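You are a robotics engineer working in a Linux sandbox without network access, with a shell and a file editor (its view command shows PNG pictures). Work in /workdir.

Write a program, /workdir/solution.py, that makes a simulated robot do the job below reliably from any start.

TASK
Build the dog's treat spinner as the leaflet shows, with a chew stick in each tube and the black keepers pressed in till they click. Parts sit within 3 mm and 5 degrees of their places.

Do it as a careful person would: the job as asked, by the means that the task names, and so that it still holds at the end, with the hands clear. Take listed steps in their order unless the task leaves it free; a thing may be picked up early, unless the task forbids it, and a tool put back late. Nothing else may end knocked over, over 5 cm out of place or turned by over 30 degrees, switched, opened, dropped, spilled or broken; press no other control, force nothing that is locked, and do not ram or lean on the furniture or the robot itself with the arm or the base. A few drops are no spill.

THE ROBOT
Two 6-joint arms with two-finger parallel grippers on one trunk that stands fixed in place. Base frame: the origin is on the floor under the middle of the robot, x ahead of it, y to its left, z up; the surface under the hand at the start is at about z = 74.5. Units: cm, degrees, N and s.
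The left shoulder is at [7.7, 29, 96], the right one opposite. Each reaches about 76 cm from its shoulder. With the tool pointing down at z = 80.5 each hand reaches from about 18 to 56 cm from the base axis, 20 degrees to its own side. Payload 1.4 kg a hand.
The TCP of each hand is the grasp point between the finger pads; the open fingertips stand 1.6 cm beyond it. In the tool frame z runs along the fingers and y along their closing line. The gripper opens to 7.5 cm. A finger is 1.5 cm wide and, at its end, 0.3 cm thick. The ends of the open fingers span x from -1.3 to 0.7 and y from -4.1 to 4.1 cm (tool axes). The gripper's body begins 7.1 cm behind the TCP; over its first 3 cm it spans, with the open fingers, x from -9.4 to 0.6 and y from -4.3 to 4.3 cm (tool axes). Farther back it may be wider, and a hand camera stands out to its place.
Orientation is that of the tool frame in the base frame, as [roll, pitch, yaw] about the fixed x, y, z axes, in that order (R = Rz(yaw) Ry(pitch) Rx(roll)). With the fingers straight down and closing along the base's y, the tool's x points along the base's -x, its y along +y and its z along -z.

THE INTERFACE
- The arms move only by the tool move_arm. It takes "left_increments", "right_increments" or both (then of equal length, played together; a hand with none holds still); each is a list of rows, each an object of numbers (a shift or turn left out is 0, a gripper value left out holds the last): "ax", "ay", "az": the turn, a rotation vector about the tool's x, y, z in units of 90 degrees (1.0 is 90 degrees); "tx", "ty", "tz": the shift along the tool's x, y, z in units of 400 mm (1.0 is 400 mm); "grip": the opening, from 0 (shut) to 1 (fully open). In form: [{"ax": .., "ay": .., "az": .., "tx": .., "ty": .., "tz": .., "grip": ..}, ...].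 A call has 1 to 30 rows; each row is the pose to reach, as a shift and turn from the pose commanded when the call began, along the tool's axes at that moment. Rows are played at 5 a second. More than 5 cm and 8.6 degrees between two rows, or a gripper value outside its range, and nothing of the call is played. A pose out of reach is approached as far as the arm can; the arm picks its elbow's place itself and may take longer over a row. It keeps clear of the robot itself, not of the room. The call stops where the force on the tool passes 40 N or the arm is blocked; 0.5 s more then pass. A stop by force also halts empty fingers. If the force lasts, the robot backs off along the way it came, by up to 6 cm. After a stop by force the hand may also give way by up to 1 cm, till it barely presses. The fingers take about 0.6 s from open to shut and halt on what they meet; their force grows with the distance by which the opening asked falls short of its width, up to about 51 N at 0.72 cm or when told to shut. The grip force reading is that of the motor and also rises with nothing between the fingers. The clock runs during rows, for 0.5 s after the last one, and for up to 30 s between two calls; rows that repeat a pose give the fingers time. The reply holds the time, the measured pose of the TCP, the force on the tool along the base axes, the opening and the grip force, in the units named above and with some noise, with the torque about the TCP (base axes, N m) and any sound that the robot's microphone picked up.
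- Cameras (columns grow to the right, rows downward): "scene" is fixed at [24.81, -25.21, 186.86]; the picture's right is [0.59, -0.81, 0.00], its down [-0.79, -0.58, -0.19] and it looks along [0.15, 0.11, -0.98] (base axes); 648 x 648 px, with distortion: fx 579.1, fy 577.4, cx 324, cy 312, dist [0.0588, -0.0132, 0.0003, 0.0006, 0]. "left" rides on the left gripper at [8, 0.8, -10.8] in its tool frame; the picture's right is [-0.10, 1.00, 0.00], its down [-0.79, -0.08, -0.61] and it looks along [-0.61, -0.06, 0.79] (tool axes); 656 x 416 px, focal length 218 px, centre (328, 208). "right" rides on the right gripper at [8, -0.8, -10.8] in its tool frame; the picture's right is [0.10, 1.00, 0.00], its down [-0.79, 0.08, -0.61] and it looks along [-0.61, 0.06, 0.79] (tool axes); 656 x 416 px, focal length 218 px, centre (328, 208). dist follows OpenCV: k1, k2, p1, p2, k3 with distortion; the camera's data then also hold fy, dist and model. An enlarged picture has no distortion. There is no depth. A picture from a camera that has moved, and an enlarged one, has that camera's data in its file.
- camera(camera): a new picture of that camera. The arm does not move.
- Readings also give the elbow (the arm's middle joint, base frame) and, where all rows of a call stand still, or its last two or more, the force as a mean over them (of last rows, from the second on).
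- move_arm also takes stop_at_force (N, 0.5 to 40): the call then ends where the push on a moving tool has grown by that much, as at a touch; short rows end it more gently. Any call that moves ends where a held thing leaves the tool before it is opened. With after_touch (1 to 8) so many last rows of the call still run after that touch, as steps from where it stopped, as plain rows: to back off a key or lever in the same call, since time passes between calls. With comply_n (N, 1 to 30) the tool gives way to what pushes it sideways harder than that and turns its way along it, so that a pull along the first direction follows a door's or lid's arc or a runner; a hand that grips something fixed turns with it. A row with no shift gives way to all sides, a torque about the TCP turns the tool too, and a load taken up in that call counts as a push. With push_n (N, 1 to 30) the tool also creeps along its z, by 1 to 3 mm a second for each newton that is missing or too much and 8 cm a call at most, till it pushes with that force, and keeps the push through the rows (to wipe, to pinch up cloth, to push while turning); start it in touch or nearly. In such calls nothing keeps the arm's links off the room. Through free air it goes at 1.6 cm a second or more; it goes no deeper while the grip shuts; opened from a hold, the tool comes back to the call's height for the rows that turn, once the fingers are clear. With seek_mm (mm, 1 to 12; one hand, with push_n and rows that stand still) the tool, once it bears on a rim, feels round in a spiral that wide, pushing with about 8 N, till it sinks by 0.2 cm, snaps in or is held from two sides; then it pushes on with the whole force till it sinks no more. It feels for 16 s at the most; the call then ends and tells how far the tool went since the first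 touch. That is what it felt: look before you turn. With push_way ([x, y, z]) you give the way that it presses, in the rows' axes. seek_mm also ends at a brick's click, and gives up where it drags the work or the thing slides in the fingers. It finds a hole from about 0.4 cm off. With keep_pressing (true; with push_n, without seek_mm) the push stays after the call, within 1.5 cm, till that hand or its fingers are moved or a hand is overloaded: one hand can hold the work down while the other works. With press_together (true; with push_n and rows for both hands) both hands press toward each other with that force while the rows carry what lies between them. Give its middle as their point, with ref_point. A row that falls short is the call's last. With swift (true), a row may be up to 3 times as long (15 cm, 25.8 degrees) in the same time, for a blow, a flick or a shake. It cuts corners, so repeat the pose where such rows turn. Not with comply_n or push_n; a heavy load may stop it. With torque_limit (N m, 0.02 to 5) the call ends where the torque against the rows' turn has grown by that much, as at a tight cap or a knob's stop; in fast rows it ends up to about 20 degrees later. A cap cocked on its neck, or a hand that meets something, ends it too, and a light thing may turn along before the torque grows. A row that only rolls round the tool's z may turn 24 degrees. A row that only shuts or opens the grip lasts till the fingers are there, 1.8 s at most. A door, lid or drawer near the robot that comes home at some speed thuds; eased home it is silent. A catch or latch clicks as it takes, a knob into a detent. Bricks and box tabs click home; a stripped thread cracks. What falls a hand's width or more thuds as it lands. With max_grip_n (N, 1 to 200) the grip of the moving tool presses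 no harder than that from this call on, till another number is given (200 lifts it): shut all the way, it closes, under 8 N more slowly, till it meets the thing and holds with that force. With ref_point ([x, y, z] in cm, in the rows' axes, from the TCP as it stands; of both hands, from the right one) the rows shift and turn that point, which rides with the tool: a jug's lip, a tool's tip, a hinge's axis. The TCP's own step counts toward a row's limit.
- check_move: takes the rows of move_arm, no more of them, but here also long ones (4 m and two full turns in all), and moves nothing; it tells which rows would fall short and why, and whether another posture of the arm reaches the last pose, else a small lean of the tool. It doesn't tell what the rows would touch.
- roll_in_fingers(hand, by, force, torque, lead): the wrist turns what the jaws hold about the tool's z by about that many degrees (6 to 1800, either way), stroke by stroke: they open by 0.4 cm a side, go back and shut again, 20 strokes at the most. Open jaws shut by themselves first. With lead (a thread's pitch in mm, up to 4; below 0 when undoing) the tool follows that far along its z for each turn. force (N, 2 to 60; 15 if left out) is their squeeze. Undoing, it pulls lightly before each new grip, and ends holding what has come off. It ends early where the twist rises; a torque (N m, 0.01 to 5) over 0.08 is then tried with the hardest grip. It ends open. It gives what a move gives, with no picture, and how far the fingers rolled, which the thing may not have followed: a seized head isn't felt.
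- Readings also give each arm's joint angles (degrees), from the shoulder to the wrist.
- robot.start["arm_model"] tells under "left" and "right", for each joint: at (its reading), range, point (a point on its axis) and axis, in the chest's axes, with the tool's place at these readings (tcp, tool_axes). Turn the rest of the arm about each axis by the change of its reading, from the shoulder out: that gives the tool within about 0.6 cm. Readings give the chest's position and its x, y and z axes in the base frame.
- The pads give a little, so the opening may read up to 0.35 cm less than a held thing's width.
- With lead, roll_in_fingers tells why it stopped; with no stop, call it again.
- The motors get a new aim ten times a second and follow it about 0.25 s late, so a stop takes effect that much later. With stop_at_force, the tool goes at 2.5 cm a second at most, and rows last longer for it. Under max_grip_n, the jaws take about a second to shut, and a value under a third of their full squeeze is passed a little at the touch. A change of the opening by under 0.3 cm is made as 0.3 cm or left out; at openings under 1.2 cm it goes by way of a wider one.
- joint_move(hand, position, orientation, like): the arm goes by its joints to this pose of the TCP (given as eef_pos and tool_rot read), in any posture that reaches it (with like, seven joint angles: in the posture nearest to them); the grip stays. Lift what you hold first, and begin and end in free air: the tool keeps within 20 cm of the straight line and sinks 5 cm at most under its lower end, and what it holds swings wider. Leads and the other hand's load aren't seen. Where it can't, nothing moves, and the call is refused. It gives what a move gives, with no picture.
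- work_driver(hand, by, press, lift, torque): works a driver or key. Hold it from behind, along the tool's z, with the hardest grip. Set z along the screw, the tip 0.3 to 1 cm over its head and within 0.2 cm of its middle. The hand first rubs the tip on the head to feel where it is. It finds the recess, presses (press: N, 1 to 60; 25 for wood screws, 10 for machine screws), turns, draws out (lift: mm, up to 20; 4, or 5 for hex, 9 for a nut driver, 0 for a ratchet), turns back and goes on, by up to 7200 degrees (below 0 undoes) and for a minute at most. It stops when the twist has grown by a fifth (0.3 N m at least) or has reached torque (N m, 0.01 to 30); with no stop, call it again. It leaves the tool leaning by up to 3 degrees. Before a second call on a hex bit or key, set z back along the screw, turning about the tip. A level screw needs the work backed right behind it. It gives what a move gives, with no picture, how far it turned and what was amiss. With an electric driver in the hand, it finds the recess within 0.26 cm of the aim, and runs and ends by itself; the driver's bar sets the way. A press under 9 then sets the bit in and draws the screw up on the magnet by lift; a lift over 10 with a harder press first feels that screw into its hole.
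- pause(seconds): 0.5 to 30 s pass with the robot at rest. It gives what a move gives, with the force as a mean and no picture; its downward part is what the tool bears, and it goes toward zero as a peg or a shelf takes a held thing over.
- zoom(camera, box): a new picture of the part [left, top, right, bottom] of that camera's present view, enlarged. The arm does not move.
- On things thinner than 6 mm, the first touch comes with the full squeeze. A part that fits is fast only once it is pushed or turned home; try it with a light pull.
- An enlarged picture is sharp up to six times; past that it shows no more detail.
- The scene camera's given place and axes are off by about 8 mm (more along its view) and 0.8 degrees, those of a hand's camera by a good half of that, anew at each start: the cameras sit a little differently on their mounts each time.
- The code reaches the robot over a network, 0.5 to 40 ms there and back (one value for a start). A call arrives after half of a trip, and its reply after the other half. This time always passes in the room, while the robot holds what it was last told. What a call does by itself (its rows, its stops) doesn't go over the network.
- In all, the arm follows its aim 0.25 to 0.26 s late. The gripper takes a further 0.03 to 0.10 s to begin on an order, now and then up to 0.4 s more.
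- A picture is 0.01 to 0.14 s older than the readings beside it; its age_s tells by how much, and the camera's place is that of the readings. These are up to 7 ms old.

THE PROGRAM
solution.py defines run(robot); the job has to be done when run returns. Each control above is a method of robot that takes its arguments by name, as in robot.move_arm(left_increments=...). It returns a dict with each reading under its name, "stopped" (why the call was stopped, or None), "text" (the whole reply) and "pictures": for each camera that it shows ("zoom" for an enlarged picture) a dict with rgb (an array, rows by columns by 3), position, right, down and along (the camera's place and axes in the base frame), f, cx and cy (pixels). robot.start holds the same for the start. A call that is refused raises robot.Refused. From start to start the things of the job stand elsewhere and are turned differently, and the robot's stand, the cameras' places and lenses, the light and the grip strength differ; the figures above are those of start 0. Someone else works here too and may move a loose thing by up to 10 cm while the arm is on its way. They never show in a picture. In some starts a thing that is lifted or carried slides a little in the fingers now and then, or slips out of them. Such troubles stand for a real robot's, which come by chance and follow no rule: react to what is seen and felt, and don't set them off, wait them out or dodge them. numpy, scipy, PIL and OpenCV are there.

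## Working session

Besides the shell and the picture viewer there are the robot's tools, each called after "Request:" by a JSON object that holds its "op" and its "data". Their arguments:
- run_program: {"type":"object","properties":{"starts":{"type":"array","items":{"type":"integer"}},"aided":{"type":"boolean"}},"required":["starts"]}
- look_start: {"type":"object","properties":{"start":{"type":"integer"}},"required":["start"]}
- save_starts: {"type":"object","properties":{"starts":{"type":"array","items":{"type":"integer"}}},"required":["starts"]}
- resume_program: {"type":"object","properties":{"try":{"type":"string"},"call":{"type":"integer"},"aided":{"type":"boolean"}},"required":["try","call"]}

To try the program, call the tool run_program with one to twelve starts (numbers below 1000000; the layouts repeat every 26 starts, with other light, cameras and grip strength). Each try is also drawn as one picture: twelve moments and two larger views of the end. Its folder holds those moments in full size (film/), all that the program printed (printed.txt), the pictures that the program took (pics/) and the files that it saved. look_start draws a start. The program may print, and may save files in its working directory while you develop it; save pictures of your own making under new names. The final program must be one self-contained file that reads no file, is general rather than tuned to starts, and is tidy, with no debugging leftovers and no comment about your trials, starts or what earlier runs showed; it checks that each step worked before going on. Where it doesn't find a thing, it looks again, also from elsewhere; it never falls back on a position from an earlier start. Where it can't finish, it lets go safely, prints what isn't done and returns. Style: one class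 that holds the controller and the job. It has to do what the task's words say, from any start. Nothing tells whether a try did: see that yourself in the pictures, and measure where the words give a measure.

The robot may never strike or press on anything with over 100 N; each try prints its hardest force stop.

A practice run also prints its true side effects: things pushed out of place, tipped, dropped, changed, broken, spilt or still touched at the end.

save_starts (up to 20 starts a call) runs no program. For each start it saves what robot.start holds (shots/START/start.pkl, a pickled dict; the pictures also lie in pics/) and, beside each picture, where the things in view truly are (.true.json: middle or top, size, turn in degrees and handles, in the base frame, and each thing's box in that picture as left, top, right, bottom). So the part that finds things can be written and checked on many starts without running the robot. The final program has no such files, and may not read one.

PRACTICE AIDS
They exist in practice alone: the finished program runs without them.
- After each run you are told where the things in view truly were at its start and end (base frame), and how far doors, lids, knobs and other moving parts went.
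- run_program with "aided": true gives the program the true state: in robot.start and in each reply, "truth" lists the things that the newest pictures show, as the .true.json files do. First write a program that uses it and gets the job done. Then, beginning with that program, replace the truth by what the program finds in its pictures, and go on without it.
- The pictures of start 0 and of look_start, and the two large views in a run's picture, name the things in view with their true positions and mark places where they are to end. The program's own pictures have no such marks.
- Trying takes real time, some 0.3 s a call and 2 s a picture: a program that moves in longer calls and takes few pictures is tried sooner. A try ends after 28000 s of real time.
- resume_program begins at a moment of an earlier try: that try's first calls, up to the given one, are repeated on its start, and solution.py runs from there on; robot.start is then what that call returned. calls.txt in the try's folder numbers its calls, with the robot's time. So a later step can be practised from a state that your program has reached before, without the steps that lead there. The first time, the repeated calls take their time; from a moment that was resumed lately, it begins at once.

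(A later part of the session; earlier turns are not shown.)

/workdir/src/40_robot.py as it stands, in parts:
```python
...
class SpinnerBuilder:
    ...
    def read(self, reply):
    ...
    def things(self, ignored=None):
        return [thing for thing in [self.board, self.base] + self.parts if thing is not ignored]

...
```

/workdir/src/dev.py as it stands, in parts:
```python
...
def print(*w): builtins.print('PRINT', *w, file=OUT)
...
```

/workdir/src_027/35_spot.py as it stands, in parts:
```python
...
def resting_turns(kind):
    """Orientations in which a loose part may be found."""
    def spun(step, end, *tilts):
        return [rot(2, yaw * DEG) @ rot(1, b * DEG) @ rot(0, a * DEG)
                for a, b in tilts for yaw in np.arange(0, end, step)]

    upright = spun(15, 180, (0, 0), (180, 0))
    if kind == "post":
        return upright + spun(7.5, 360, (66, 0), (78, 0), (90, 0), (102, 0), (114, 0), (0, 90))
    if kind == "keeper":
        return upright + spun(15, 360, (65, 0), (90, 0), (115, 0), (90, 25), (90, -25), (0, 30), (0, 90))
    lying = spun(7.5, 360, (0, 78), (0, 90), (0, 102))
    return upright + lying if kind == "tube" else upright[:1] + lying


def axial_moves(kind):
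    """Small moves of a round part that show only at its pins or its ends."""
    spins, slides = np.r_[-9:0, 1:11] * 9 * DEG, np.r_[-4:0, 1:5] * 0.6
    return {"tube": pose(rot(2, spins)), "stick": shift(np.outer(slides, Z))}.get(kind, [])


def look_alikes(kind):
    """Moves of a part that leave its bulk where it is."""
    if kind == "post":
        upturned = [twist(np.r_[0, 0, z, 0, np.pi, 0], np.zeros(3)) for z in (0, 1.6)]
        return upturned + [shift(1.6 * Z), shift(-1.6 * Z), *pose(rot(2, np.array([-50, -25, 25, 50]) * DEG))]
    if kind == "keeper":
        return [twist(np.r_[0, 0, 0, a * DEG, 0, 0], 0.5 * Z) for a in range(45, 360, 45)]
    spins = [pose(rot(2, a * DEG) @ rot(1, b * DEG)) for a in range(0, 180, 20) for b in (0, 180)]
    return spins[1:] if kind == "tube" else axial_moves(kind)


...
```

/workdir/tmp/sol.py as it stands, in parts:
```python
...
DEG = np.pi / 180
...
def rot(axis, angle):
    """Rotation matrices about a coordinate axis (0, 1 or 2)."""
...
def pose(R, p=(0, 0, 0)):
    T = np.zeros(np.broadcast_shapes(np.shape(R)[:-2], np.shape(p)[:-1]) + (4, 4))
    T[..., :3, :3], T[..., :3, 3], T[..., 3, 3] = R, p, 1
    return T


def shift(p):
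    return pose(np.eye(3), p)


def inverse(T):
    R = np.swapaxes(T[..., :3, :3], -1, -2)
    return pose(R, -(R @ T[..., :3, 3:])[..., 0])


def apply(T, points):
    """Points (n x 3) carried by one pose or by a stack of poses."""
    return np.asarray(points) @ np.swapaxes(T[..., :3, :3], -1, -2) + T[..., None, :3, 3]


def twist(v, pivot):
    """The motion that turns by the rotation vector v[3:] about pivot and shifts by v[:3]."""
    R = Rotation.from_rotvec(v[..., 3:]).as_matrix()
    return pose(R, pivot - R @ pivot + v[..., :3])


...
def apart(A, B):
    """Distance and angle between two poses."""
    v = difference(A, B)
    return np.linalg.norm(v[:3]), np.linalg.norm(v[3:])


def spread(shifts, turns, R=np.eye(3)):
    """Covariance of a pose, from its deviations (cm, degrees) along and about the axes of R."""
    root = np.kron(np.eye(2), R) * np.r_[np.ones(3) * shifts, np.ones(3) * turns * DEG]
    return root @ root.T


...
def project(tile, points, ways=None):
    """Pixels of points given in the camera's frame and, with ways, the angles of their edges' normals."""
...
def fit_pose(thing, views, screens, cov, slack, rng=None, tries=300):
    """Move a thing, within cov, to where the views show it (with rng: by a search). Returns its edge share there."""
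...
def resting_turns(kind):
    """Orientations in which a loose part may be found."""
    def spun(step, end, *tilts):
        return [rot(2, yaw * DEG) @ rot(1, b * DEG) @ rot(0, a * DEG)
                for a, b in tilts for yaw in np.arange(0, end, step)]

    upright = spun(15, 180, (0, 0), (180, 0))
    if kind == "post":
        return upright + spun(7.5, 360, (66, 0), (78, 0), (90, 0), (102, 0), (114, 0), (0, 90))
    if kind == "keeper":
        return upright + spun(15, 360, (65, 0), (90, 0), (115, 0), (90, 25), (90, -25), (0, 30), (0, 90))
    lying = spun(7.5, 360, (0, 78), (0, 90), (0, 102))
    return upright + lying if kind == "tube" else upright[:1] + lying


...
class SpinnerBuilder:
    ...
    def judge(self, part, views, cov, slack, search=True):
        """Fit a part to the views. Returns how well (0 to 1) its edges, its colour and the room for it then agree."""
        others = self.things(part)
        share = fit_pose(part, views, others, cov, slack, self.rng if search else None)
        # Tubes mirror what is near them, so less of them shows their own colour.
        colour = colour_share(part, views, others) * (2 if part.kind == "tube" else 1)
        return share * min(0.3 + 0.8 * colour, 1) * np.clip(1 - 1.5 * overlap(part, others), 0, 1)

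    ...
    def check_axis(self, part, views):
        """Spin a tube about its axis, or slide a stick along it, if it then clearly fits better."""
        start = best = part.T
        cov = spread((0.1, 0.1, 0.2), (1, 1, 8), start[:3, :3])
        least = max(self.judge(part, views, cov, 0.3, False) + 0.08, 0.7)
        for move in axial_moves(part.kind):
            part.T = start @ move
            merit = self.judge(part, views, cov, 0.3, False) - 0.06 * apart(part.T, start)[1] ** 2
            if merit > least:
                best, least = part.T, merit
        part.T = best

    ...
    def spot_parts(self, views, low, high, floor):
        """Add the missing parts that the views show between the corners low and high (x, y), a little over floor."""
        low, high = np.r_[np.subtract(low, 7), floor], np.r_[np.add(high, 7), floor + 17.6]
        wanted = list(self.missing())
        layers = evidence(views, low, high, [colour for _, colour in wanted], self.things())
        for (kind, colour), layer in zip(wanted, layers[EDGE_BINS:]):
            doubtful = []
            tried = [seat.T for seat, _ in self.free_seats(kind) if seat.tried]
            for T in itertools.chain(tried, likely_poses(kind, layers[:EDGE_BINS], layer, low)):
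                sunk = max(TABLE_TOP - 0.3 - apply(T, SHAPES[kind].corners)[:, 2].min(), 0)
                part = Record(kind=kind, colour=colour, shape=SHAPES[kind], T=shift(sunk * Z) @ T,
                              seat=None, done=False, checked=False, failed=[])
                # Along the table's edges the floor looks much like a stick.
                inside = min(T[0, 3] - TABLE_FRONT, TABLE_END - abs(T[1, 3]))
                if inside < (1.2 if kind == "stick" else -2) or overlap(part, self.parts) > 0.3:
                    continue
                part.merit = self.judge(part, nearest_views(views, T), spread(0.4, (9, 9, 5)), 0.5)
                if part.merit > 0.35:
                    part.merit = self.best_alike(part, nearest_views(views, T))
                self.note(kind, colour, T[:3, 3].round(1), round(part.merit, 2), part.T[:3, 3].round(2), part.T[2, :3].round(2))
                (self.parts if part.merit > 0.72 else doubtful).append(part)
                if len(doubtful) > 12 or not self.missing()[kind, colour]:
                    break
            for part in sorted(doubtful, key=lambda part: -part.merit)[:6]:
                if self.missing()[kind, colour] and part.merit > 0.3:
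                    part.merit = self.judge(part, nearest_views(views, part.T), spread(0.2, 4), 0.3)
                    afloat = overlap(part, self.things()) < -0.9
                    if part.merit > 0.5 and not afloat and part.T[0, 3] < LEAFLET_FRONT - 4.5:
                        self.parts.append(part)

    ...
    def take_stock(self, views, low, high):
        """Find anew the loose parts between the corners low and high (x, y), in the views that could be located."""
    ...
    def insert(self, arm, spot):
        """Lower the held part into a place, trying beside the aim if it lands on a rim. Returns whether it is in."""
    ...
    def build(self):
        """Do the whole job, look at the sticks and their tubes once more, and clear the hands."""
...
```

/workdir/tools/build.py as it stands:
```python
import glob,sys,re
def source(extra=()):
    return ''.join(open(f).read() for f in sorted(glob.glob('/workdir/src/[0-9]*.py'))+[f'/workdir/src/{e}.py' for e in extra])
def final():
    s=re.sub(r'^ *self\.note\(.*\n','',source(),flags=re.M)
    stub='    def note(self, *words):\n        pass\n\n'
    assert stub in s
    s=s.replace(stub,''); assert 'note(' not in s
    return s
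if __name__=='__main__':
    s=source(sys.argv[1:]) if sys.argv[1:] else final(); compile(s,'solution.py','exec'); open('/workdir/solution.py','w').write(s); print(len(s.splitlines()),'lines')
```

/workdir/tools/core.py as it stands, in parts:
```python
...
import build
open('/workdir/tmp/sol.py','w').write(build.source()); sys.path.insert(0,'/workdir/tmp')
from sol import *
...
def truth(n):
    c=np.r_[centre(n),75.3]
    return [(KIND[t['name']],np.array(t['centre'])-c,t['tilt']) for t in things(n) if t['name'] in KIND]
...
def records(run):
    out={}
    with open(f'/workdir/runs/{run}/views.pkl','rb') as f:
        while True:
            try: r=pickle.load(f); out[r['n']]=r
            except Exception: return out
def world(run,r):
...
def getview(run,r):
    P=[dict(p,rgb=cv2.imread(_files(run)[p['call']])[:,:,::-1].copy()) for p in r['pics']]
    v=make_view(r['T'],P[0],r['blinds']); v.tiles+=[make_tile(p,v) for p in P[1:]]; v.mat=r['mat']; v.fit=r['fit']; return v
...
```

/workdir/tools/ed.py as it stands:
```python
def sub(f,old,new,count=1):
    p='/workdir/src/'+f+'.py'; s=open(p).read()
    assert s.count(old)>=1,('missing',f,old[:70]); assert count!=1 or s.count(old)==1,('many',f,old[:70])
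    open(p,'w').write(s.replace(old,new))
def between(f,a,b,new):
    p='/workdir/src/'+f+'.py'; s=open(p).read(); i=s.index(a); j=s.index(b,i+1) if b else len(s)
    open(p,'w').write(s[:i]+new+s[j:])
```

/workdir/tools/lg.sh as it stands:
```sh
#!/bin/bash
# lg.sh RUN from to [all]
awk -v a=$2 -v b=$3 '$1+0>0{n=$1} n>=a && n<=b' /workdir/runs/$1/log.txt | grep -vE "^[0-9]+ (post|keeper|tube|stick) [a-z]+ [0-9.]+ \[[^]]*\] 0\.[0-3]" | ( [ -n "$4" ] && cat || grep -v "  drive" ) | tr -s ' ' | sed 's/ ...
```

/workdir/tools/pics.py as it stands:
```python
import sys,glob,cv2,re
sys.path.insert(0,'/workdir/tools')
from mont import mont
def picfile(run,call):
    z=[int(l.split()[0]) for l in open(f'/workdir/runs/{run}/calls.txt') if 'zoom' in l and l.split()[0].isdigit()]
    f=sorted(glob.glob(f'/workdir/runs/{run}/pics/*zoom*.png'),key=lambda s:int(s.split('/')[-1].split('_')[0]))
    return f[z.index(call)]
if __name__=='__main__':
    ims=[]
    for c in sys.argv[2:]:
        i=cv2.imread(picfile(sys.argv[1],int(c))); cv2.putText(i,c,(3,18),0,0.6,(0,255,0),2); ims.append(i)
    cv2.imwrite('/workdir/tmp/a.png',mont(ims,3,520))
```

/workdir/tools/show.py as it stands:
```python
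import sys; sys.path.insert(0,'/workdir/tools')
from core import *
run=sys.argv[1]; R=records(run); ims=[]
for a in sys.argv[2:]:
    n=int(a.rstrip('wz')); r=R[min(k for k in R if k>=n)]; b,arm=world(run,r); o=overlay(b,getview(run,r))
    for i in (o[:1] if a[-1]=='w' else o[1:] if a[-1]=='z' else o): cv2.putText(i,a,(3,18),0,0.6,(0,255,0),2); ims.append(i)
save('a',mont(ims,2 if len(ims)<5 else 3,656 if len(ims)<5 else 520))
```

View /workdir/tmp/a.png

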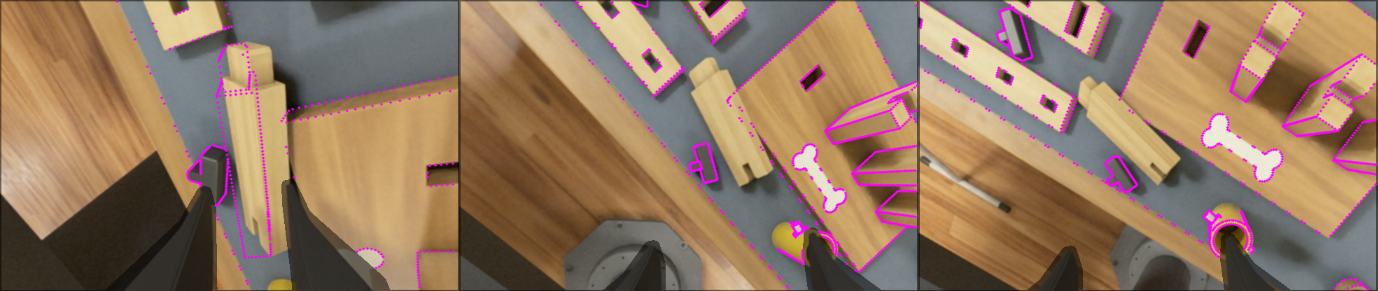

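```bash
cd /workdir && python3 - <<'E'
import sys; sys.path.insert(0,'tools')
from ed import *
sub('35_spot','(102, 0), (114, 0), (0, 90))','(102, 0), (114, 0), (90, 40), (90, -40), (0, 90))')
E
cat > tmp/sv.py <<'E'
import sys; sys.path.insert(0,'tools')
from core import *
import time
for run in sys.argv[1:]:
    R=records(run); ns=[n for n in R if n<=43]; lay=int(run.split('start')[1])%26
    b,arm=world(run,R[ns[-1]]); b.parts=[]; views=[getview(run,R[n]) for n in ns]; t=time.time()
    b.take_stock(views,(-21,-60),(18,58))
    bad=[]
    for k,c,tilt in truth(lay):
        d=min([np.linalg.norm(apply(p.T,p.shape.corners).max(0)/2+apply(p.T,p.shape.corners).min(0)/2-c) for p in b.parts if p.kind==k]+[99])
        if d>0.7: bad.append((k,c,tilt,round(float(d),1)))
    print(run,len(b.parts),'%.0fs'%(time.time()-t),'min merit',[(p.kind,round(float(p.merit),2)) for p in b.parts if p.merit<0.72],bad,flush=True)
E
nproc; ls runs | grep -E '^02[4-8]_' | xargs -P2 -n13 python3 tmp/sv.py
```

```text
2
024_start105 14 12s min merit [] []
026_start117 14 13s min merit [('keeper', 0.55)] [('keeper', array([-15.9,   3.8,   0.9]), 90, 18.0)]
024_start106 13 13s min merit [] [('post', array([-5.2, 17. ,  1.8]), 90, 22.1)]
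026_start123 14 12s min merit [] []
024_start107 14 12s min merit [] []
027_start116 13 13s min merit [('keeper', 0.67)] [('tube', array([ -0.8, -21.2,   4.7]), 0, 9.8)]
024_start108 13 13s min merit [] [('keeper', array([ 1.4, 30.9,  0.9]), 90, 9.1)]
027_start118 14 12s min merit [] []
024_start109 14 13s min merit [] []
027_start119 14 14s min merit [] []
025_start104 13 12s min merit [] [('tube', array([  3. , -22.7,   4.7]), 0, 8.8)]
027_start120 14 13s min merit [('keeper', 0.7), ('keeper', 0.67), ('keeper', 0.63)] []
025_start110 14 12s min merit [('keeper', 0.7)] []
027_start121 14 13s min merit [('keeper', 0.7)] []
025_start111 14 11s min merit [] []
028_start119 14 12s min merit [] []
025_start112 14 11s min merit [] []
028_start122 13 12s min merit [('keeper', 0.69)] [('keeper', array([-14. ,  16.4,   0.9]), 90, 6.6)]
025_start113 12 12s min merit [] [('keeper', array([ 0.4, 38.3,  0.9]), 90, 16.3), ('post', array([ 5.2, 32.6,  0.9]), 90, 4.2)]
028_start124 14 11s min merit [] []
026_start114 14 13s min merit [('keeper', 0.69)] []
028_start125 13 12s min merit [('keeper', 0.68)] [('keeper', array([ 5.4, 32. ,  0.9]), 90, 13.4), ('keeper', array([-15.3,  17.7,   0.9]), 90, 1.0)]
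026_start115 14 11s min merit [] []
028_start126 12 13s min merit [] [('stick', array([-12.5, -35. ,   4.8]), 0, 7.0), ('tube', array([-17.5, -49.3,   1.1]), 90, 23.8)]
026_start116 14 12s min merit [('keeper', 0.69)] []
```

```bash
cd /workdir && cat > tmp/sv2.py <<'E'
import sys; sys.path.insert(0,'tools')
from core import *
for run,K in (('027_start116','tube'),('025_start104','tube'),('024_start106','post'),('025_start113','post'),('026_start117','keeper')):
    R=records(run); ns=[n for n in R if n<=43]; print(run,ns)
    b,arm=world(run,R[ns[-1]]); b.parts=[]; views=[getview(run,R[n]) for n in ns]
    b.note=lambda *w: print('  ',*w) if w[0]==K and w[3]>0.25 else 0
    b.take_stock(views,(-21,-60),(18,58))
    print(''.join('  on '+l for l in open(f'runs/{run}/log.txt') if l.startswith(f'{ns[-1]} {K} ') and float(l.split('] ')[1].split()[0])>0.4))
E
python3 tmp/sv2.py
```

```text
027_start116 [10, 13, 16, 19, 22, 30, 33, 36, 39, 42]
   tube red [ -4.8 -30.2   4.8] 0.87 [ -4.89 -30.09   4.81] [-0. -0.  1.]
   tube blue [  5.6 -39.4   4.8] 0.81 [  5.59 -39.58   4.95] [-0.01  0.01  1.  ]
  on 42 tube red [ -4.8 -30.2   4.8] 0.87 [ -4.89 -30.09   4.81] [-0. -0.  1.]
  on 42 tube yellow [ -0.8 -21.4   4. ] 0.86 [ -0.87 -21.23   4.81] [0.01 0.   1.  ]
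  on 42 tube blue [  5.6 -39.4   4.8] 0.81 [  5.59 -39.58   4.95] [-0.01  0.01  1.  ]

025_start104 [10, 13, 16, 19, 22, 30, 33, 36, 39, 42]
   tube red [ -6.  -47.4   0.8] 0.8 [ -6.04 -47.31   1.19] [0.83 0.56 0.03]
   tube yellow [  3.2 -22.6   4. ] 0.29 [  2.96 -22.75   4.16] [-0.    0.01 -1.  ]
   tube yellow [  2.  -31.4   4.8] 0.28 [  1.97 -31.41   4.89] [ 0.   -0.01  1.  ]
   tube blue [  2.  -31.4   4.8] 0.92 [  1.97 -31.41   4.89] [ 0.   -0.01  1.  ]
  on 42 tube red [ -6.  -47.4   0.8] 0.8 [ -6.04 -47.31   1.19] [0.83 0.56 0.03]
  on 42 tube yellow [  3.2 -22.6   4. ] 0.93 [  2.97 -22.74   4.92] [0.   0.01 1.  ]
  on 42 tube blue [  2.  -31.4   4.8] 0.92 [  1.97 -31.41   4.89] [ 0.   -0.01  1.  ]

024_start106 [10, 13, 16, 19, 22, 30, 33, 36, 40, 43]
   post wood [-11.6  42.2   0.8] 0.91 [-11.69  42.15   0.52] [0.26 0.97 0.  ]
   post wood [ 4.  39.   0.8] 0.89 [ 3.94 38.91  0.87] [-0.03  1.   -0.02]
   post wood [-5.2 17.   1.6] 0.34 [-5.23 17.01  1.51] [ 0.09  0.99 -0.08]
   post wood [-16.   35.8   1.6] 0.82 [-16.    35.88   1.5 ] [-0.1   0.95 -0.28]
   post wood [-20.  -31.8   1.6] 0.28 [-20.77 -31.6    1.4 ] [-0.97 -0.26  0.01]
  on 43 post wood [-11.6  42.2   0.8] 0.91 [-11.69  42.15   0.52] [0.26 0.97 0.  ]
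  on 43 post wood [ 4.  39.   0.8] 0.89 [ 3.94 38.91  0.87] [-0.03  1.   -0.02]
  on 43 post wood [-16.   35.8   1.6] 0.82 [-16.    35.88   1.5 ] [-0.1   0.95 -0.28]

025_start113 [10, 13, 16, 19, 22, 30, 33, 36, 39, 42]
   post wood [ 5.2 22.6  0.8] 0.88 [ 5.   22.49  1.06] [ 0.02  1.   -0.01]
   post wood [-16.8   7.4   0. ] 0.91 [-16.62   7.57   0.82] [-0.01  1.   -0.01]
   post wood [ 2.  34.2  3.2] 0.88 [ 2.04 34.46  2.7 ] [ 0.01  1.   -0.02]
  on 42 post wood [ 5.2 22.6  0.8] 0.88 [ 5.   22.49  1.06] [ 0.02  1.   -0.01]
  on 42 post wood [-16.8   7.4   0. ] 0.91 [-16.62   7.57   0.82] [-0.01  1.   -0.01]
  on 42 post wood [ 2.  34.2  3.2] 0.88 [ 2.04 34.46  2.7 ] [ 0.01  1.   -0.02]

026_start117 [10, 13, 16, 19, 22, 30, 33, 36, 39, 42]
   keeper black [-19.2  22.2   0.8] 0.84 [-19.3   22.18   0.36] [-0.01 -0.01 -1.  ]
   keeper black [-16.    3.8   0.8] 0.51 [-15.7    3.69   1.24] [ 0.01  0.06 -1.  ]
   keeper black [-15.2   3.8   0.8] 0.3 [-15.52   3.88   0.58] [-0.51 -0.28  0.81]
   keeper black [ 1.6 41.8  0.8] 0.79 [ 1.65 41.6   0.63] [ 0.07  1.   -0.05]
   keeper black [-14.   42.2   0. ] 0.83 [-14.41  42.39   0.65] [-0.22  0.97  0.06]
   keeper black [-17.6  21.8   3.2] 0.54 [-18.57  21.4    3.31] [-0.98  0.15  0.09]
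   keeper black [-14.    3.4   3.2] 0.47 [-15.61   3.63   3.19] [ 0.66 -0.69 -0.29]
   keeper black [-21.2  -1.    0.8] 0.31 [-21.68  -1.08  -0.16] [0.02 0.99 0.14]
   keeper black [-17.6  19.8   5.6] 0.27 [-17.65  20.17   5.68] [-0.37 -0.01  0.93]
   keeper black [-21.2   1.8   0.8] 0.34 [-21.34   1.78   0.39] [ 0.04  0.98 -0.19]
  on 42 keeper black [-19.2  22.2   0.8] 0.84 [-19.3   22.18   0.36] [-0.01 -0.01 -1.  ]
  on 42 keeper black [-16.    3.8   0.8] 0.9 [-15.97   3.73   0.88] [ 0.02  1.   -0.02]
  on 42 keeper black [ 1.6 41.8  0.8] 0.76 [ 1.65 41.62  0.65] [ 0.09  1.   -0.04]
  on 42 keeper black [-14.   42.2   0. ] 0.83 [-14.41  42.39   0.65] [-0.22  0.97  0.06]
```

```bash
cd /workdir && python3 - <<'E'
import sys; sys.path.insert(0,'tools')
from ed import *
sub('60_find','''                if part.merit > 0.35:
''','''                if part.merit > 0.35 or (part.merit > 0.1 and len(doubtful) < 2):
''')
E
sed -i 's/if n<=43\]/if n<=44]/' tmp/sv.py; ls runs | grep -E '^02[4-8]_' | xargs -P2 -n13 python3 tmp/sv.py | grep -v " 14 .* \[\]$"
```

```text
028_start122 13 13s min merit [('keeper', 0.69)] [('keeper', array([-14. ,  16.4,   0.9]), 90, 6.6)]
025_start113 12 13s min merit [] [('keeper', array([ 0.4, 38.3,  0.9]), 90, 16.3), ('post', array([ 5.2, 32.6,  0.9]), 90, 4.2)]
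028_start125 14 13s min merit [('keeper', 0.71)] [('keeper', array([-15.3,  17.7,   0.9]), 90, 1.0)]
```

```bash
cd /workdir && bash tools/lg.sh 028_start125 550 696 1 | grep -v "  *drive\| keeper black.*\] 0\.[0-3]" | cut -c1-140 | grep -v "^[0-9]* drive"
```

```text
550 track keeper 0.7 [0.12 -0.03 -0.22 0.15 -0.02 -1.26]
550 PLAN keeper left 14.4 4.0 [-5.38 7.34 3.08] z [0.87 -0.02 -0.5] x [-0.5 0.02 -0.87] [[0. 0.5 0.8]]
553 track keeper 0.81 [0.03 0.01 -0. -0.18 0.19 -0.86]
556 grip 0 3.89 49.9 F [0.8 0. 0.3]
559 hold [0.94 0.86] 0.76 [0.09 -0. 0.07 -0.08 -1.26 -0.01]
559 put False [-12.5 20.75 1.3] [0. 0. 1.] tool z [0. -0.52 -0.85]
562 hold [0.92 0.92] 0.71 [0.01 0. -0.02 -0.04 -0.48 -0.05]
565 hold [0.9 0.93] 0.72 [-0. 0. -0.01 -0.05 -0.37 -0.01]
567 sink 0.55 0 [0.04 0.09 0.61] [-1.8 0.3 0.3]
568 sink 0.3 0 [0.05 0.05 0.36] [-1.2 1.1 0.5]
570 hold [0.86 0.89] 0.68 [-0.01 0.01 0. 0. -0.23 -0.]
570 in [0.06 0.15 0.12 0.57 -0.14 -0.07]
574 hold [0.89 0.93] 0.68 [0.01 0.01 -0.03 -0.01 -0.25 -0.01]
576 sink 0.55 0 [-0.09 0.05 0.51] [-2.9 0.4 0.6]
577 sink 0.3 0 [-0.08 -0.02 0.23] [-1. 0. 0.7]
579 hold [0.89 0.77] 0.76 [-0.02 -0.01 0.02 -0.12 -0.27 -0.01]
579 in [-0.27 0.02 -0.1 0.6 0.13 -0.17]
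580 grip 5.99 5.99 0.1 F [-0.1 0.6 0.7]
583 track keeper 0.86 [0.01 -0.03 -0.07 0.01 0.06 0.28]
583 PLAN keeper right 8.1 1.8 [-12.75 20.74 1.44] z [0.57 0.01 -0.82] x [-0.82 0. -0.57] [[-1.9 0. 0.9]]
588 track keeper 0.67 [-0.14 -0.04 0.05 0.11 -1.34 1.55]
591 grip 0 1.68 50.2 F [1.7 3. 0.5]
594 hold [0.93 0.81] 0.29 [0.1 0. 0.03 -0.03 8.53 0.06]
594 hold [0.93 0.81] 0.2 [1.3 0.01 2.05 -0.13 33.72 0.36]
594 hold [0.93 0.81] 0.37 [1.38 -0. 1.52 -0.07 29.35 0.24]
594 hold [0.93 0.81] 0.17 [1.42 0. 1.64 -0.36 29.39 0.31]
596 grip 3.8 3.78 0.1 F [0.8 2.2 -1.3]
599 track keeper 0.81 [0.04 -0.02 -0.05 -0.03 -1.19 2.83]
610 track keeper 0.77 [0.03 -0.01 -0.03 -0.92 0.43 0.74]
610 track keeper 0.88 [0.35 0.05 -0.33 0.25 0.56 0.05]
610 PLAN keeper right 10.6 1.8 [-12.58 20.76 1.27] z [0.58 0.06 -0.81] x [-0.81 -0.06 -0.58] [[-1.6 0. 1.15]]
616 track keeper 0.62 [0.03 -0.02 0.07 -0.02 -0.36 0.11]
619 grip 0 1.68 49.7 F [-0.3 0.2 0.6]
622 hold [0.94 0.8] 0.49 [-0.06 0. -0.06 -0.08 -2.24 0.18]
622 hold [0.94 0.8] 0.74 [0.08 0.02 -0.48 -0.86 -4.91 0.2]
622 hold [0.94 0.8] 0.74 [0.08 0.02 -0.48 -0.86 -4.91 0.2]
622 hold [0.94 0.8] 0.75 [-0.14 0.02 -0.29 -0.99 -9.07 -0.06]
622 put True [0.01 -3.14 13.2] [0. 0. 1.] tool z [0.5 -0.01 -0.87]
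625 hold [0.95 0.9] 0.72 [0.02 -0. -0.01 -0.13 -0.12 -0.04]
628 hold [0.94 0.9] 0.78 [-0.02 -0. 0.01 -0.23 0.15 0.08]
630 sink 0.55 0 [0.08 -0.03 0.62] [0.4 0.1 -0.3]
631 sink 0.2 0 [0.38 0.09 0.44] [0.2 0.3 2.6]
632 sink -0.15 0 [0.65 0.1 0.31] [1.6 1.1 5.2]
633 sink 0.26 0 [0.47 0.04 0.43] [-0.7 -0.4 0.4]
635 hold [0.93 0.91] 0.71 [-0.01 0. -0.01 -0.08 -0.21 -0.1]
635 centre [-0.12]
638 hold [0.93 0.89] 0.71 [-0.01 -0. 0.01 -0.03 0.04 -0.08]
638 centre [-0.12]
641 hold [0.93 0.92] 0.72 [-0. 0. 0. 0. 0. -0.05]
641 centre [-0.11]
644 hold [0.93 0.82] 0.72 [-0. -0. 0. 0.03 -0.06 -0.05]
644 centre [0.]
644 in [0.5 0. 0.51 -0.03 -0.68 0.14]
648 hold [0.93 0.85] 0.75 [0. -0. -0. -0.06 0.01 -0.]
650 sink 0.55 0 [0.12 0.03 0.53] [3. 1.5 1.4]
651 sink 0.2 0 [0.4 0.11 0.38] [2.6 1. 4.3]
652 sink -0.15 0 [0.53 0.17 0.35] [3.8 1.6 4.4]
653 sink 0.3 0 [0.22 -0. 0.46] [-3.6 -1.1 -0.9]
655 hold [0.94 0.89] 0.71 [-0.01 -0. 0.01 -0.04 -0.17 -0.06]
655 centre [0.]
655 in [0.03 0. 0.58 0.02 -0.6 0.04]
656 press 0 [0.22 0.09 -0.07] [-4.2 -1.3 -0.2] 1
657 press 2 [0.18 0.05 -0.02] [5.8 2.2 2.2] 1
658 press 5 [0.12 0.09 -0.1] [5. 0.8 3.6] 1
659 press 8 [0.02 0.16 -0.35] [1. -0.2 4.9] 1
660 press 11 [-0.29 0.14 -0.63] [4. 1.8 9.5] 1
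661 press 14 [-0.32 0.06 -0.86] [1. -1.1 15.2] 1
662 press 17 [-0.38 0.11 -0.95] [-2.1 -1.2 16.4] 1
663 press 20 [-0.64 0.01 -1.21] [-0.9 -0.2 18.7] 1
665 grip 2.38 2.38 0.0 F [-1.1 -1.3 0.]
668 track keeper 0.87 [0.09 -0.05 -0.02 0.21 0.17 -0.06]
668 TOP right [0.59 0.16 -0.79] [-0.77 -0.21 -0.61]
676 press 0 [0.21 0.05 -0.13] [-4.7 -2.4 -0.1] 1
677 press 2 [-0.23 -0.03 -0.4] [3.6 1.2 1.3] 1
678 press 5 [-1.16 -0.27 -1.44] [-1.4 -1. 1.2] 1
680 PLAN keeper right 11.0 1.8 [0.1 -3.17 13.44] z [0.58 0.01 -0.82] x [-0.82 0. -0.58] [[-1.9 0. 0.9]]
684 track keeper 0.45 [0.09 0.06 0.04 0.01 0.15 1.53]
684 track keeper 0.52 [1.12 0.13 0.24 1.49 -2.02 1.19]
PRINT The keeper is not where it was.
694 keeper black [0. -3.1 13.2] 0.42 [0.13 -3.06 14.1] [-0.1 -0.06 -0.99]
694 keeper black [1.8 -3.1 14.4] 0.83 [1.74 -3. 14.19] [0. 0.01 -1.]
694 PLAN keeper right 35.5 1.8 [1.74 -3. 14.19] z [0.64 -0.01 -0.77] x [-0.77 -0. -0.64] [[1.1 -0. 0.2]]
```

```bash
cd /workdir && bash tools/lg.sh 028_start125 662 684 1 | cut -c1-140;  python3 tools/show.py 028_start125 655z 668z 671z 674z 684z 594z
```

```text
662 drive r 2 t806 [-2. -3.03 14.63] err [3.36 0.93 2.7 2.28 -8.93 -0.78] F [-2.1 -1.2 16.4]
662 press 17 [-0.38 0.11 -0.95] [-2.1 -1.2 16.4] 1
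663 drive r 2 t807 [-2.26 -3.13 14.37] err [3.78 0.99 2.95 2.71 -10.62 -0.87] F [-0.9 -0.2 18.7]
663 press 20 [-0.64 0.01 -1.21] [-0.9 -0.2 18.7] 1
664 drive r 13 t810 [-1.7 -3.09 15.22] err [-0.06 0.03 -0.17 0.17 0.03 -0.04] F [-2.5 -1.7 -1.]
665 grip 2.38 2.38 0.0 F [-1.1 -1.3 0.]
666 drive r 4 t812 [-1.49 -2.99 19.02] err [0.14 0.01 0.18 -0.08 -0.11 0.14] F [-4.1 -2. -1.4]
668 track keeper 0.87 [0.09 -0.05 -0.02 0.21 0.17 -0.06]
668 TOP right [0.59 0.16 -0.79] [-0.77 -0.21 -0.61]
669 drive r 10 t815 [-0.27 -3.16 18.05] err [-0.04 0.07 -0.22 0.13 0.3 -0.29] F [4.3 1.5 0.9]
672 drive r 5 t817 [-0.32 -3.26 16.83] err [0.04 0.04 0.08 0.27 -0.38 -0.21] F [-3.7 -1.2 -0.3]
675 drive r 3 t818 [-0.03 -3.11 16.45] err [0.32 0.18 0.39 0.59 -1.22 -0.19] F [-0.1 -1.3 1.]
676 drive r 2 t819 [0.17 -3.06 16.31] err [0.2 0.05 0.08 0.13 -0.17 -0.03] F [-4.7 -2.4 -0.1]
676 press 0 [0.21 0.05 -0.13] [-4.7 -2.4 -0.1] 1
677 drive r 2 t820 [-0.24 -3.13 16.05] err [0.28 0.15 0.23 0.19 -0.78 -0.02] F [3.6 1.2 1.3]
677 press 2 [-0.23 -0.03 -0.4] [3.6 1.2 1.3] 1
678 drive r 3 t821 [-1.11 -3.36 15.03] err [0.18 0.18 0.14 0.31 -0.37 0.11] F [-1.4 -1. 1.2]
678 press 5 [-1.16 -0.27 -1.44] [-1.4 -1. 1.2] 1
679 drive r 4 t822 [-0.06 -3.12 16.1] err [-0.02 -0.01 -0.18 -0.03 0.26 0.12] F [3.6 1.2 0.4]
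680 drive r 3 t824 [0.04 -3.09 18.12] err [0.09 0.05 0.04 0.06 -0.4 -0.07] F [-1.7 -0.5 0.3]
680 PLAN keeper right 11.0 1.8 [0.1 -3.17 13.44] z [0.58 0.01 -0.82] x [-0.82 0. -0.58] [[-1.9 0. 0.9]]
681 drive r 5 t826 [-2.36 -3.19 18.38] err [0.03 0.02 -0.23 0.12 0.03 0.28] F [-4.2 -1.7 -1.7]
682 drive r 4 t828 [-2.29 -3.21 18.55] err [0.1 0. -0.05 0.13 -0.17 0.28] F [-1.7 0. -0.1]
684 track keeper 0.45 [0.09 0.06 0.04 0.01 0.15 1.53]
684 track keeper 0.52 [1.12 0.13 0.24 1.49 -2.02 1.19]
PRINT The keeper is not where it was.
```

View /workdir/tmp/a.png

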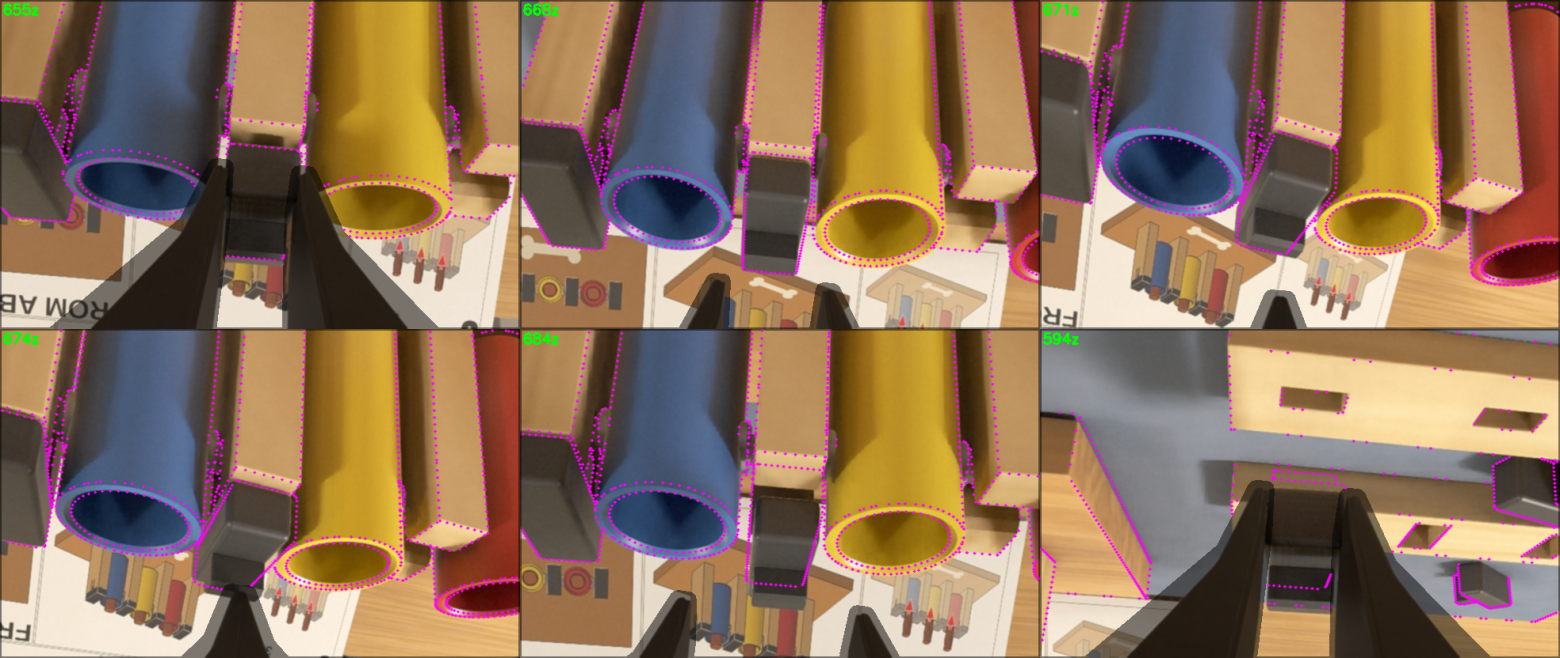

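```bash
cd /workdir && grep -n "def keeper_shape" -A8 src/20_shapes.py; python3 - <<'E'
import sys; sys.path.insert(0,'tools')
from ed import *
between('35_spot','def axial_moves(kind):','def look_alikes','''def axial_moves(kind):
    """Moves of a part about or along its length that show only at its pins, its tongue or its ends."""
    if kind == "keeper":
        return [twist(np.r_[0, 0, 0, a * DEG, 0, 0], 0.5 * Z) for a in range(45, 360, 45)]
    spins, slides = np.r_[-9:0, 1:11] * 9 * DEG, np.r_[-4:0, 1:5] * 0.6
    return {"tube": pose(rot(2, spins)), "stick": shift(np.outer(slides, Z))}.get(kind, [])


''')
sub('35_spot','''    if kind == "keeper":
        return [twist(np.r_[0, 0, 0, a * DEG, 0, 0], 0.5 * Z) for a in range(45, 360, 45)]
    spins = [pose''','''    spins = [pose''')
E
sed -n 48,68p src/35_spot.py; cat > tmp/kf.py <<'E'
import sys; sys.path.insert(0,'tools')
from core import *
K='keeper'; out=[]
for run in sys.argv[1:]:
    if run=='028_start124': continue
    R=records(run)
    lines=open(f'runs/{run}/log.txt').read().splitlines()
    ns=sorted({int(l.split()[0]) for l in lines if ' track '+K in l or ' hold ' in l})
    multi=collections.Counter(int(l.split()[0]) for l in lines if ' track ' in l)
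    lasthold=-9
    for n in ns:
        if n not in R or n<100 or multi[n]>2: continue
        r=R[n]; b,arm=world(run,r)
        v=None
        if arm.held:
            p=arm.held; first=n-lasthold>9; lasthold=n
            if p.kind!=K or not first: continue
        else:
            v=getview(run,r); t=v.tiles[-1]
            cand=[p for p in b.parts if p.kind==K]
            p=min(cand,key=lambda p:np.linalg.norm(project(t,apply(inverse(v.T),[p.T[:3,3]]))[0]-np.array(t.free.shape[::-1])/2))
            if p.seat: continue
        v=v or getview(run,r)
        fit_pose(p,[v],b.things(p),spread(0.2,2),0.3); T0=p.T; cov=spread((0.1,0.1,0.2),(1,1,8),T0[:3,:3]); ms=[]
        for mv in [np.eye(4)]+axial_moves(K):
            p.T=T0@mv; ms.append(b.judge(p,[v],cov,0.3,False))
        print(run,n,'held' if arm.held else 'free',' '.join('%.2f'%m for m in ms),'gain %.2f'%(max(ms[1:])-ms[0]),T0[:3,3],T0[2,:3],flush=True)
E
ls runs | grep -E '^02[4-8]_' | xargs -P2 -n13 python3 tmp/kf.py > tmp/kf.txt; wc -l tmp/kf.txt; awk '$13>-0.03' tmp/kf.txt | sort | cut -c5-
```

```text
136:def keeper_shape():
137-    cap = box(1.98, 0.87, (-0.18, 1.2))
138-    tongue = np.vstack([box(0.4, 0.78, (-1.05, -0.18)), box(0.25, 0.78, (-1.2, -0.18))])
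139-    shape = make_shape([rounded(cap, 0.15), tongue], 0.15, blocks=[cap, box(0.4, 0.8, (-1.2, -0.2))])
140-    shape.crease[:] = False
141-    return shape
142-
143-
144-def tube_shape():

def axial_moves(kind):
    """Moves of a part about or along its length that show only at its pins, its tongue or its ends."""
    if kind == "keeper":
        return [twist(np.r_[0, 0, 0, a * DEG, 0, 0], 0.5 * Z) for a in range(45, 360, 45)]
    spins, slides = np.r_[-9:0, 1:11] * 9 * DEG, np.r_[-4:0, 1:5] * 0.6
    return {"tube": pose(rot(2, spins)), "stick": shift(np.outer(slides, Z))}.get(kind, [])


def look_alikes(kind):
    """Moves of a part that leave its bulk where it is."""
    if kind == "post":
        upturned = [twist(np.r_[0, 0, z, 0, np.pi, 0], np.zeros(3)) for z in (0, 1.6)]
        return upturned + [shift(1.6 * Z), shift(-1.6 * Z), *pose(rot(2, np.array([-50, -25, 25, 50]) * DEG))]
    spins = [pose(rot(2, a * DEG) @ rot(1, b * DEG)) for a in range(0, 180, 20) for b in (0, 180)]
    return spins[1:] if kind == "tube" else axial_moves(kind)


def evidence(views, low, high, colours, known):
    """A grid of cells over a region, holding what the views show there: level edges by direction, then colours."""
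    cells = np.float32(np.stack(np.meshgrid(*map(np.arange, low, high, CELL), indexing="ij"), -1))
315 tmp/kf.txt
start117 632 held 0.76 0.10 0.20 0.03 0.79 0.00 0.24 0.06 gain 0.03 [-19.16  22.24   3.63] [ 0.02  0.   -1.  ]
start123 482 free 0.31 0.20 0.22 0.20 0.36 0.18 0.15 0.15 gain 0.05 [-12.5   20.73   1.91] [-0. -0.  1.]
start123 761 free 0.03 0.02 0.04 0.02 0.07 0.02 0.02 0.02 gain 0.04 [ 1.87 27.61  0.89] [0. 1. 0.]
start123 776 free 0.19 0.17 0.14 0.15 0.15 0.06 0.05 0.02 gain -0.02 [ 0.51 28.34  0.78] [-0.02  1.   -0.01]
start123 801 free 0.01 0.03 0.04 0.03 0.06 0.01 0.01 0.01 gain 0.04 [ 0.46 33.05  0.9 ] [ 0.    1.   -0.04]
start116 527 free 0.01 0.01 0.00 0.00 0.00 0.00 0.00 0.01 gain 0.00 [ 1.15 39.04  0.92] [-0.  1.  0.]
start119 431 held 0.31 0.51 0.38 0.26 0.18 0.30 0.30 0.41 gain 0.20 [-13.65   6.9    4.31] [-0.03  1.   -0.05]
start121 328 free 0.44 0.49 0.33 0.18 0.36 0.22 0.23 0.26 gain 0.05 [-12.5    2.3    0.59] [-0.    1.    0.01]
start121 392 held 0.61 0.55 0.46 0.45 0.43 0.32 0.25 0.66 gain 0.05 [-14.51   6.2    4.15] [ 0.    1.   -0.06]
start125 532 free 0.69 0.26 0.25 0.43 0.85 0.38 0.39 0.39 gain 0.16 [-15.26  16.62   0.94] [ 0.   -1.    0.01]
start125 538 held 0.67 0.65 0.41 0.51 0.68 0.34 0.16 0.48 gain 0.01 [-15.28  16.59   4.12] [ 0.   -1.    0.05]
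start125 550 free 0.73 0.48 0.45 0.50 0.92 0.22 0.21 0.37 gain 0.19 [-5.35  7.34  3.05] [-0.01  1.    0.01]
start125 553 free 0.81 0.50 0.30 0.45 0.93 0.08 0.15 0.28 gain 0.12 [-5.35  7.36  3.08] [-0.  1.  0.]
start125 559 held 0.76 0.30 0.19 0.41 0.87 0.18 0.18 0.30 gain 0.11 [-5.33  7.13  6.22] [-0.    1.   -0.01]
start125 583 free 0.87 0.24 0.22 0.45 0.89 0.38 0.24 0.40 gain 0.02 [-12.76  20.74   1.38] [-0.01  0.01  1.  ]
start125 588 free 0.82 0.17 0.24 0.24 0.80 0.17 0.15 0.09 gain -0.02 [-12.86  20.71   1.51] [0.05 0.01 1.  ]
start125 594 held 0.24 0.00 0.23 0.00 0.68 0.08 0.30 0.03 gain 0.43 [-12.73  20.58   4.84] [0.01 0.   1.  ]
start125 599 free 0.87 0.09 0.33 0.11 0.88 0.17 0.35 0.15 gain 0.01 [-12.81  20.71   1.6 ] [ 0.05 -0.    1.  ]
start125 610 free 0.78 0.58 0.39 0.61 0.84 0.55 0.62 0.53 gain 0.06 [-12.56  20.69   1.5 ] [0.02 0.01 1.  ]
start125 616 free 0.76 0.08 0.29 0.20 0.90 0.15 0.12 0.09 gain 0.15 [-12.6   20.72   1.45] [0.06 0.02 1.  ]
start125 622 held 0.47 0.02 0.07 0.06 0.60 0.07 0.09 0.08 gain 0.13 [-12.43  20.52   4.87] [0.05 0.02 1.  ]
start125 668 free 0.90 0.34 0.27 0.20 0.91 0.31 0.27 0.34 gain 0.02 [ 0.1  -3.17 13.44] [0.01 0.01 1.  ]
start125 684 free 0.46 0.14 0.29 0.18 0.54 0.10 0.15 0.18 gain 0.08 [ 0.27 -3.11 13.64] [0.02 0.01 1.  ]
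start125 704 held 0.56 0.08 0.30 0.13 0.61 0.08 0.37 0.10 gain 0.05 [ 1.5  -2.87 17.7 ] [-0.01  0.   -1.  ]
start125 835 held 0.75 0.32 0.34 0.37 0.73 0.21 0.30 0.33 gain -0.02 [-14.36  -0.92   4.63] [-0. -0. -1.]
start126 574 held 0.17 0.31 0.16 0.01 0.06 0.16 0.15 0.33 gain 0.16 [-8.84 18.62  4.14] [-0.01  1.   -0.01]Traceback (most recent call last):
  File "/workdir/tmp/kf.py", line 9, in <module>
    multi=collections.Counter(int(l.split()[0]) for l in lines if ' track ' in l)
          ^^^^^^^^^^^
NameError: name 'collections' is not defined. Did you forget to import 'collections'?
```

```bash
cd /workdir && python3 - <<'E'
import sys; sys.path.insert(0,'tools')
from ed import *
sub('60_find',' - 0.06 * apart(part.T, start)[1] ** 2','')
sub('35_spot','np.r_[-9:0, 1:11] * 9 * DEG','np.r_[-5:0, 1:6] * 9 * DEG')
sub('60_find','"""Spin a tube about its axis, or slide a stick along it, if it then clearly fits better."""','"""Turn a part about its length, or slide it along that, if it then clearly fits better."""')
s=open('tools/core.py').read()
s=s.replace("open('/workdir/tmp/sol.py','w').write(build.source());","_t='/workdir/tmp/sol%d.tmp'%os.getpid(); _f=open(_t,'w'); _f.write(build.source()); _f.close(); os.replace(_t,'/workdir/tmp/sol.py');")
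open('tools/core.py','w').write(s)
E
ls runs | grep -E '^02[3-6]_' | head -18 | xargs -P2 -n9 python3 tmp/kf.py > tmp/kf2.txt; wc -l tmp/kf2.txt; awk '$13>-0.01' tmp/kf2.txt | sort | cut -c1-
```

```text
415 tmp/kf2.txt
023_start25 401 free 0.06 0.02 0.08 0.03 0.03 0.00 0.04 0.01 gain 0.02 [ 1.72 28.31  0.94] [-0.02  1.   -0.02]
023_start28 587 free 0.48 0.22 0.08 0.19 0.50 0.13 0.26 0.27 gain 0.02 [-12.37  31.75   1.71] [ 0.03 -0.05  1.  ]
023_start47 864 free 0.00 0.03 0.04 0.03 0.00 0.01 0.00 0.00 gain 0.04 [-9.28 38.82  0.77] [-0.  1.  0.]
024_start105 518 free 0.42 0.40 0.56 0.50 0.38 0.36 0.42 0.59 gain 0.17 [-14.1   42.66   0.4 ] [-0.1  -0.95  0.29]
024_start106 513 free 0.24 0.14 0.34 0.11 0.23 0.11 0.29 0.04 gain 0.10 [-18.8   29.8    1.45] [-0.97 -0.01 -0.26]
024_start109 428 free 0.00 0.00 0.00 0.00 0.00 0.00 0.00 0.00 gain 0.00 [ 3.02 21.29  0.9 ] [0.02 1.   0.01]
025_start104 478 free 0.42 0.42 0.37 0.25 0.34 0.22 0.13 0.30 gain 0.00 [-15.12  12.78   0.59] [0.   1.   0.06]
025_start111 471 free 0.09 0.11 0.25 0.12 0.06 0.10 0.24 0.27 gain 0.18 [-14.47  -1.05   1.34] [-0.    0.94 -0.34]
025_start111 601 free 0.02 0.01 0.02 0.02 0.03 0.00 0.00 0.00 gain 0.01 [-2.28 15.39  0.89] [-0.01  1.   -0.  ]
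025_start111 616 free 0.01 0.01 0.06 0.01 0.01 0.03 0.01 0.02 gain 0.04 [ 0.59 36.72  0.88] [-0.02  1.   -0.01]
026_start115 552 free 0.71 0.52 0.27 0.33 0.44 0.27 0.20 0.71 gain 0.00 [-11.91  42.01   0.45] [0.12 0.87 0.48]
```

```bash
cd /workdir && sed -e "s/^K='keeper'/K=os.environ['K']/" -e 's/axial_moves(K)/list(look_alikes(K))/' -e "s/' '.join('%.2f'%m for m in ms)/'%.2f %d %.2f'%(ms[0],np.argmax(ms[1:]),max(ms[1:]))/" -e 's/n<100/n<46/' tmp/kf.py > tmp/kf3.py; for K in post tube; do ls runs | grep -E '^02[3-8]_' | K=$K xargs -P2 -n15 python3 tmp/kf3.py > tmp/kf_$K.txt; wc -l tmp/kf_$K.txt; awk '$8>0.0 && $6>0.55' tmp/kf_$K.txt | sort -k8 -n -r | head -14; done
```

```text
552 tmp/kf_post.txt
024_start106 208 free 0.18 4 0.90 gain 0.72 [-5.22 17.04  1.89] [ 0.22  0.98 -0.03]
027_start120 223 free 0.19 5 0.83 gain 0.64 [-8.43 45.31  0.65] [0.45 0.89 0.  ]
027_start120 216 free 0.61 5 0.81 gain 0.19 [-8.47 45.5   0.47] [0.44 0.9  0.01]
024_start106 273 held 0.56 1 0.75 gain 0.19 [0.04 3.01 6.79] [ 0. -0.  1.]
025_start111 260 held 0.54 1 0.71 gain 0.17 [-0.02  9.23  6.83] [ 0. -0.  1.]
023_start28 199 held 0.58 1 0.74 gain 0.17 [-0.18 -3.06  6.96] [-0.02  0.    1.  ]
026_start115 152 held 0.56 1 0.72 gain 0.16 [-0.15 -3.13  6.98] [-0.01 -0.01  1.  ]
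024_start106 197 held 0.55 1 0.72 gain 0.16 [ 0.19 -3.14  7.14] [ 0.   -0.01  1.  ]
026_start115 250 held 0.56 1 0.71 gain 0.15 [0.1  3.06 6.79] [ 0.   -0.01  1.  ]
023_start28 347 held 0.57 1 0.72 gain 0.15 [-0.2   9.27  7.02] [-0.02 -0.    1.  ]
023_start22 298 held 0.61 1 0.76 gain 0.15 [-0.26  9.28  7.  ] [-0.01  0.01  1.  ]
026_start123 229 held 0.48 1 0.62 gain 0.14 [0.14 3.07 6.86] [ 0.   -0.01  1.  ]
025_start111 241 held 0.70 1 0.84 gain 0.14 [-14.47   9.33   5.29] [-1.   -0.02 -0.  ]
025_start110 163 held 0.61 1 0.75 gain 0.14 [-3.89 20.8   9.35] [-0.02 -0.01  1.  ]
368 tmp/kf_tube.txt
023_start23 409 held 0.54 14 0.89 gain 0.35 [-0.07  5.99 11.72] [-0.01  0.    1.  ]
023_start23 439 held 0.53 12 0.87 gain 0.34 [-0.14  5.87 11.79] [-0. -0.  1.]
023_start23 419 held 0.56 4 0.90 gain 0.34 [ 0.12  6.2  12.  ] [ 0.   -0.01  1.  ]
023_start23 429 held 0.51 4 0.81 gain 0.30 [-0.09  6.04 11.83] [-0.01 -0.    1.  ]
023_start23 298 held 0.60 12 0.90 gain 0.30 [-0.01  0.08  9.48] [ 0. -0.  1.]
023_start23 449 held 0.52 8 0.80 gain 0.28 [ 0.1   6.47 11.89] [0.   0.01 1.  ]
023_start23 380 free 0.64 1 0.88 gain 0.25 [  4.41 -36.97   4.82] [-0.  0.  1.]
028_start119 381 held 0.66 12 0.90 gain 0.24 [-0.04 -6.22  9.48] [0. 0. 1.]
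028_start126 314 held 0.65 14 0.86 gain 0.21 [-0.08 -6.26  9.44] [-0.    0.01  1.  ]
026_start114 266 free 0.66 13 0.86 gain 0.20 [-14.85  -8.21   4.68] [-0. -0.  1.]
023_start25 246 held 0.61 14 0.81 gain 0.20 [0.04 6.06 9.46] [-0. -0.  1.]
025_start111 363 held 0.66 4 0.84 gain 0.19 [ 0.06 -6.43  9.36] [0.01 0.   1.  ]
024_start109 260 held 0.68 4 0.87 gain 0.19 [ 0.03 -0.15  9.32] [-0.   -0.01  1.  ]
023_start23 332 held 0.71 12 0.90 gain 0.19 [-0.06 -6.16  9.49] [-0. -0.  1.]
```

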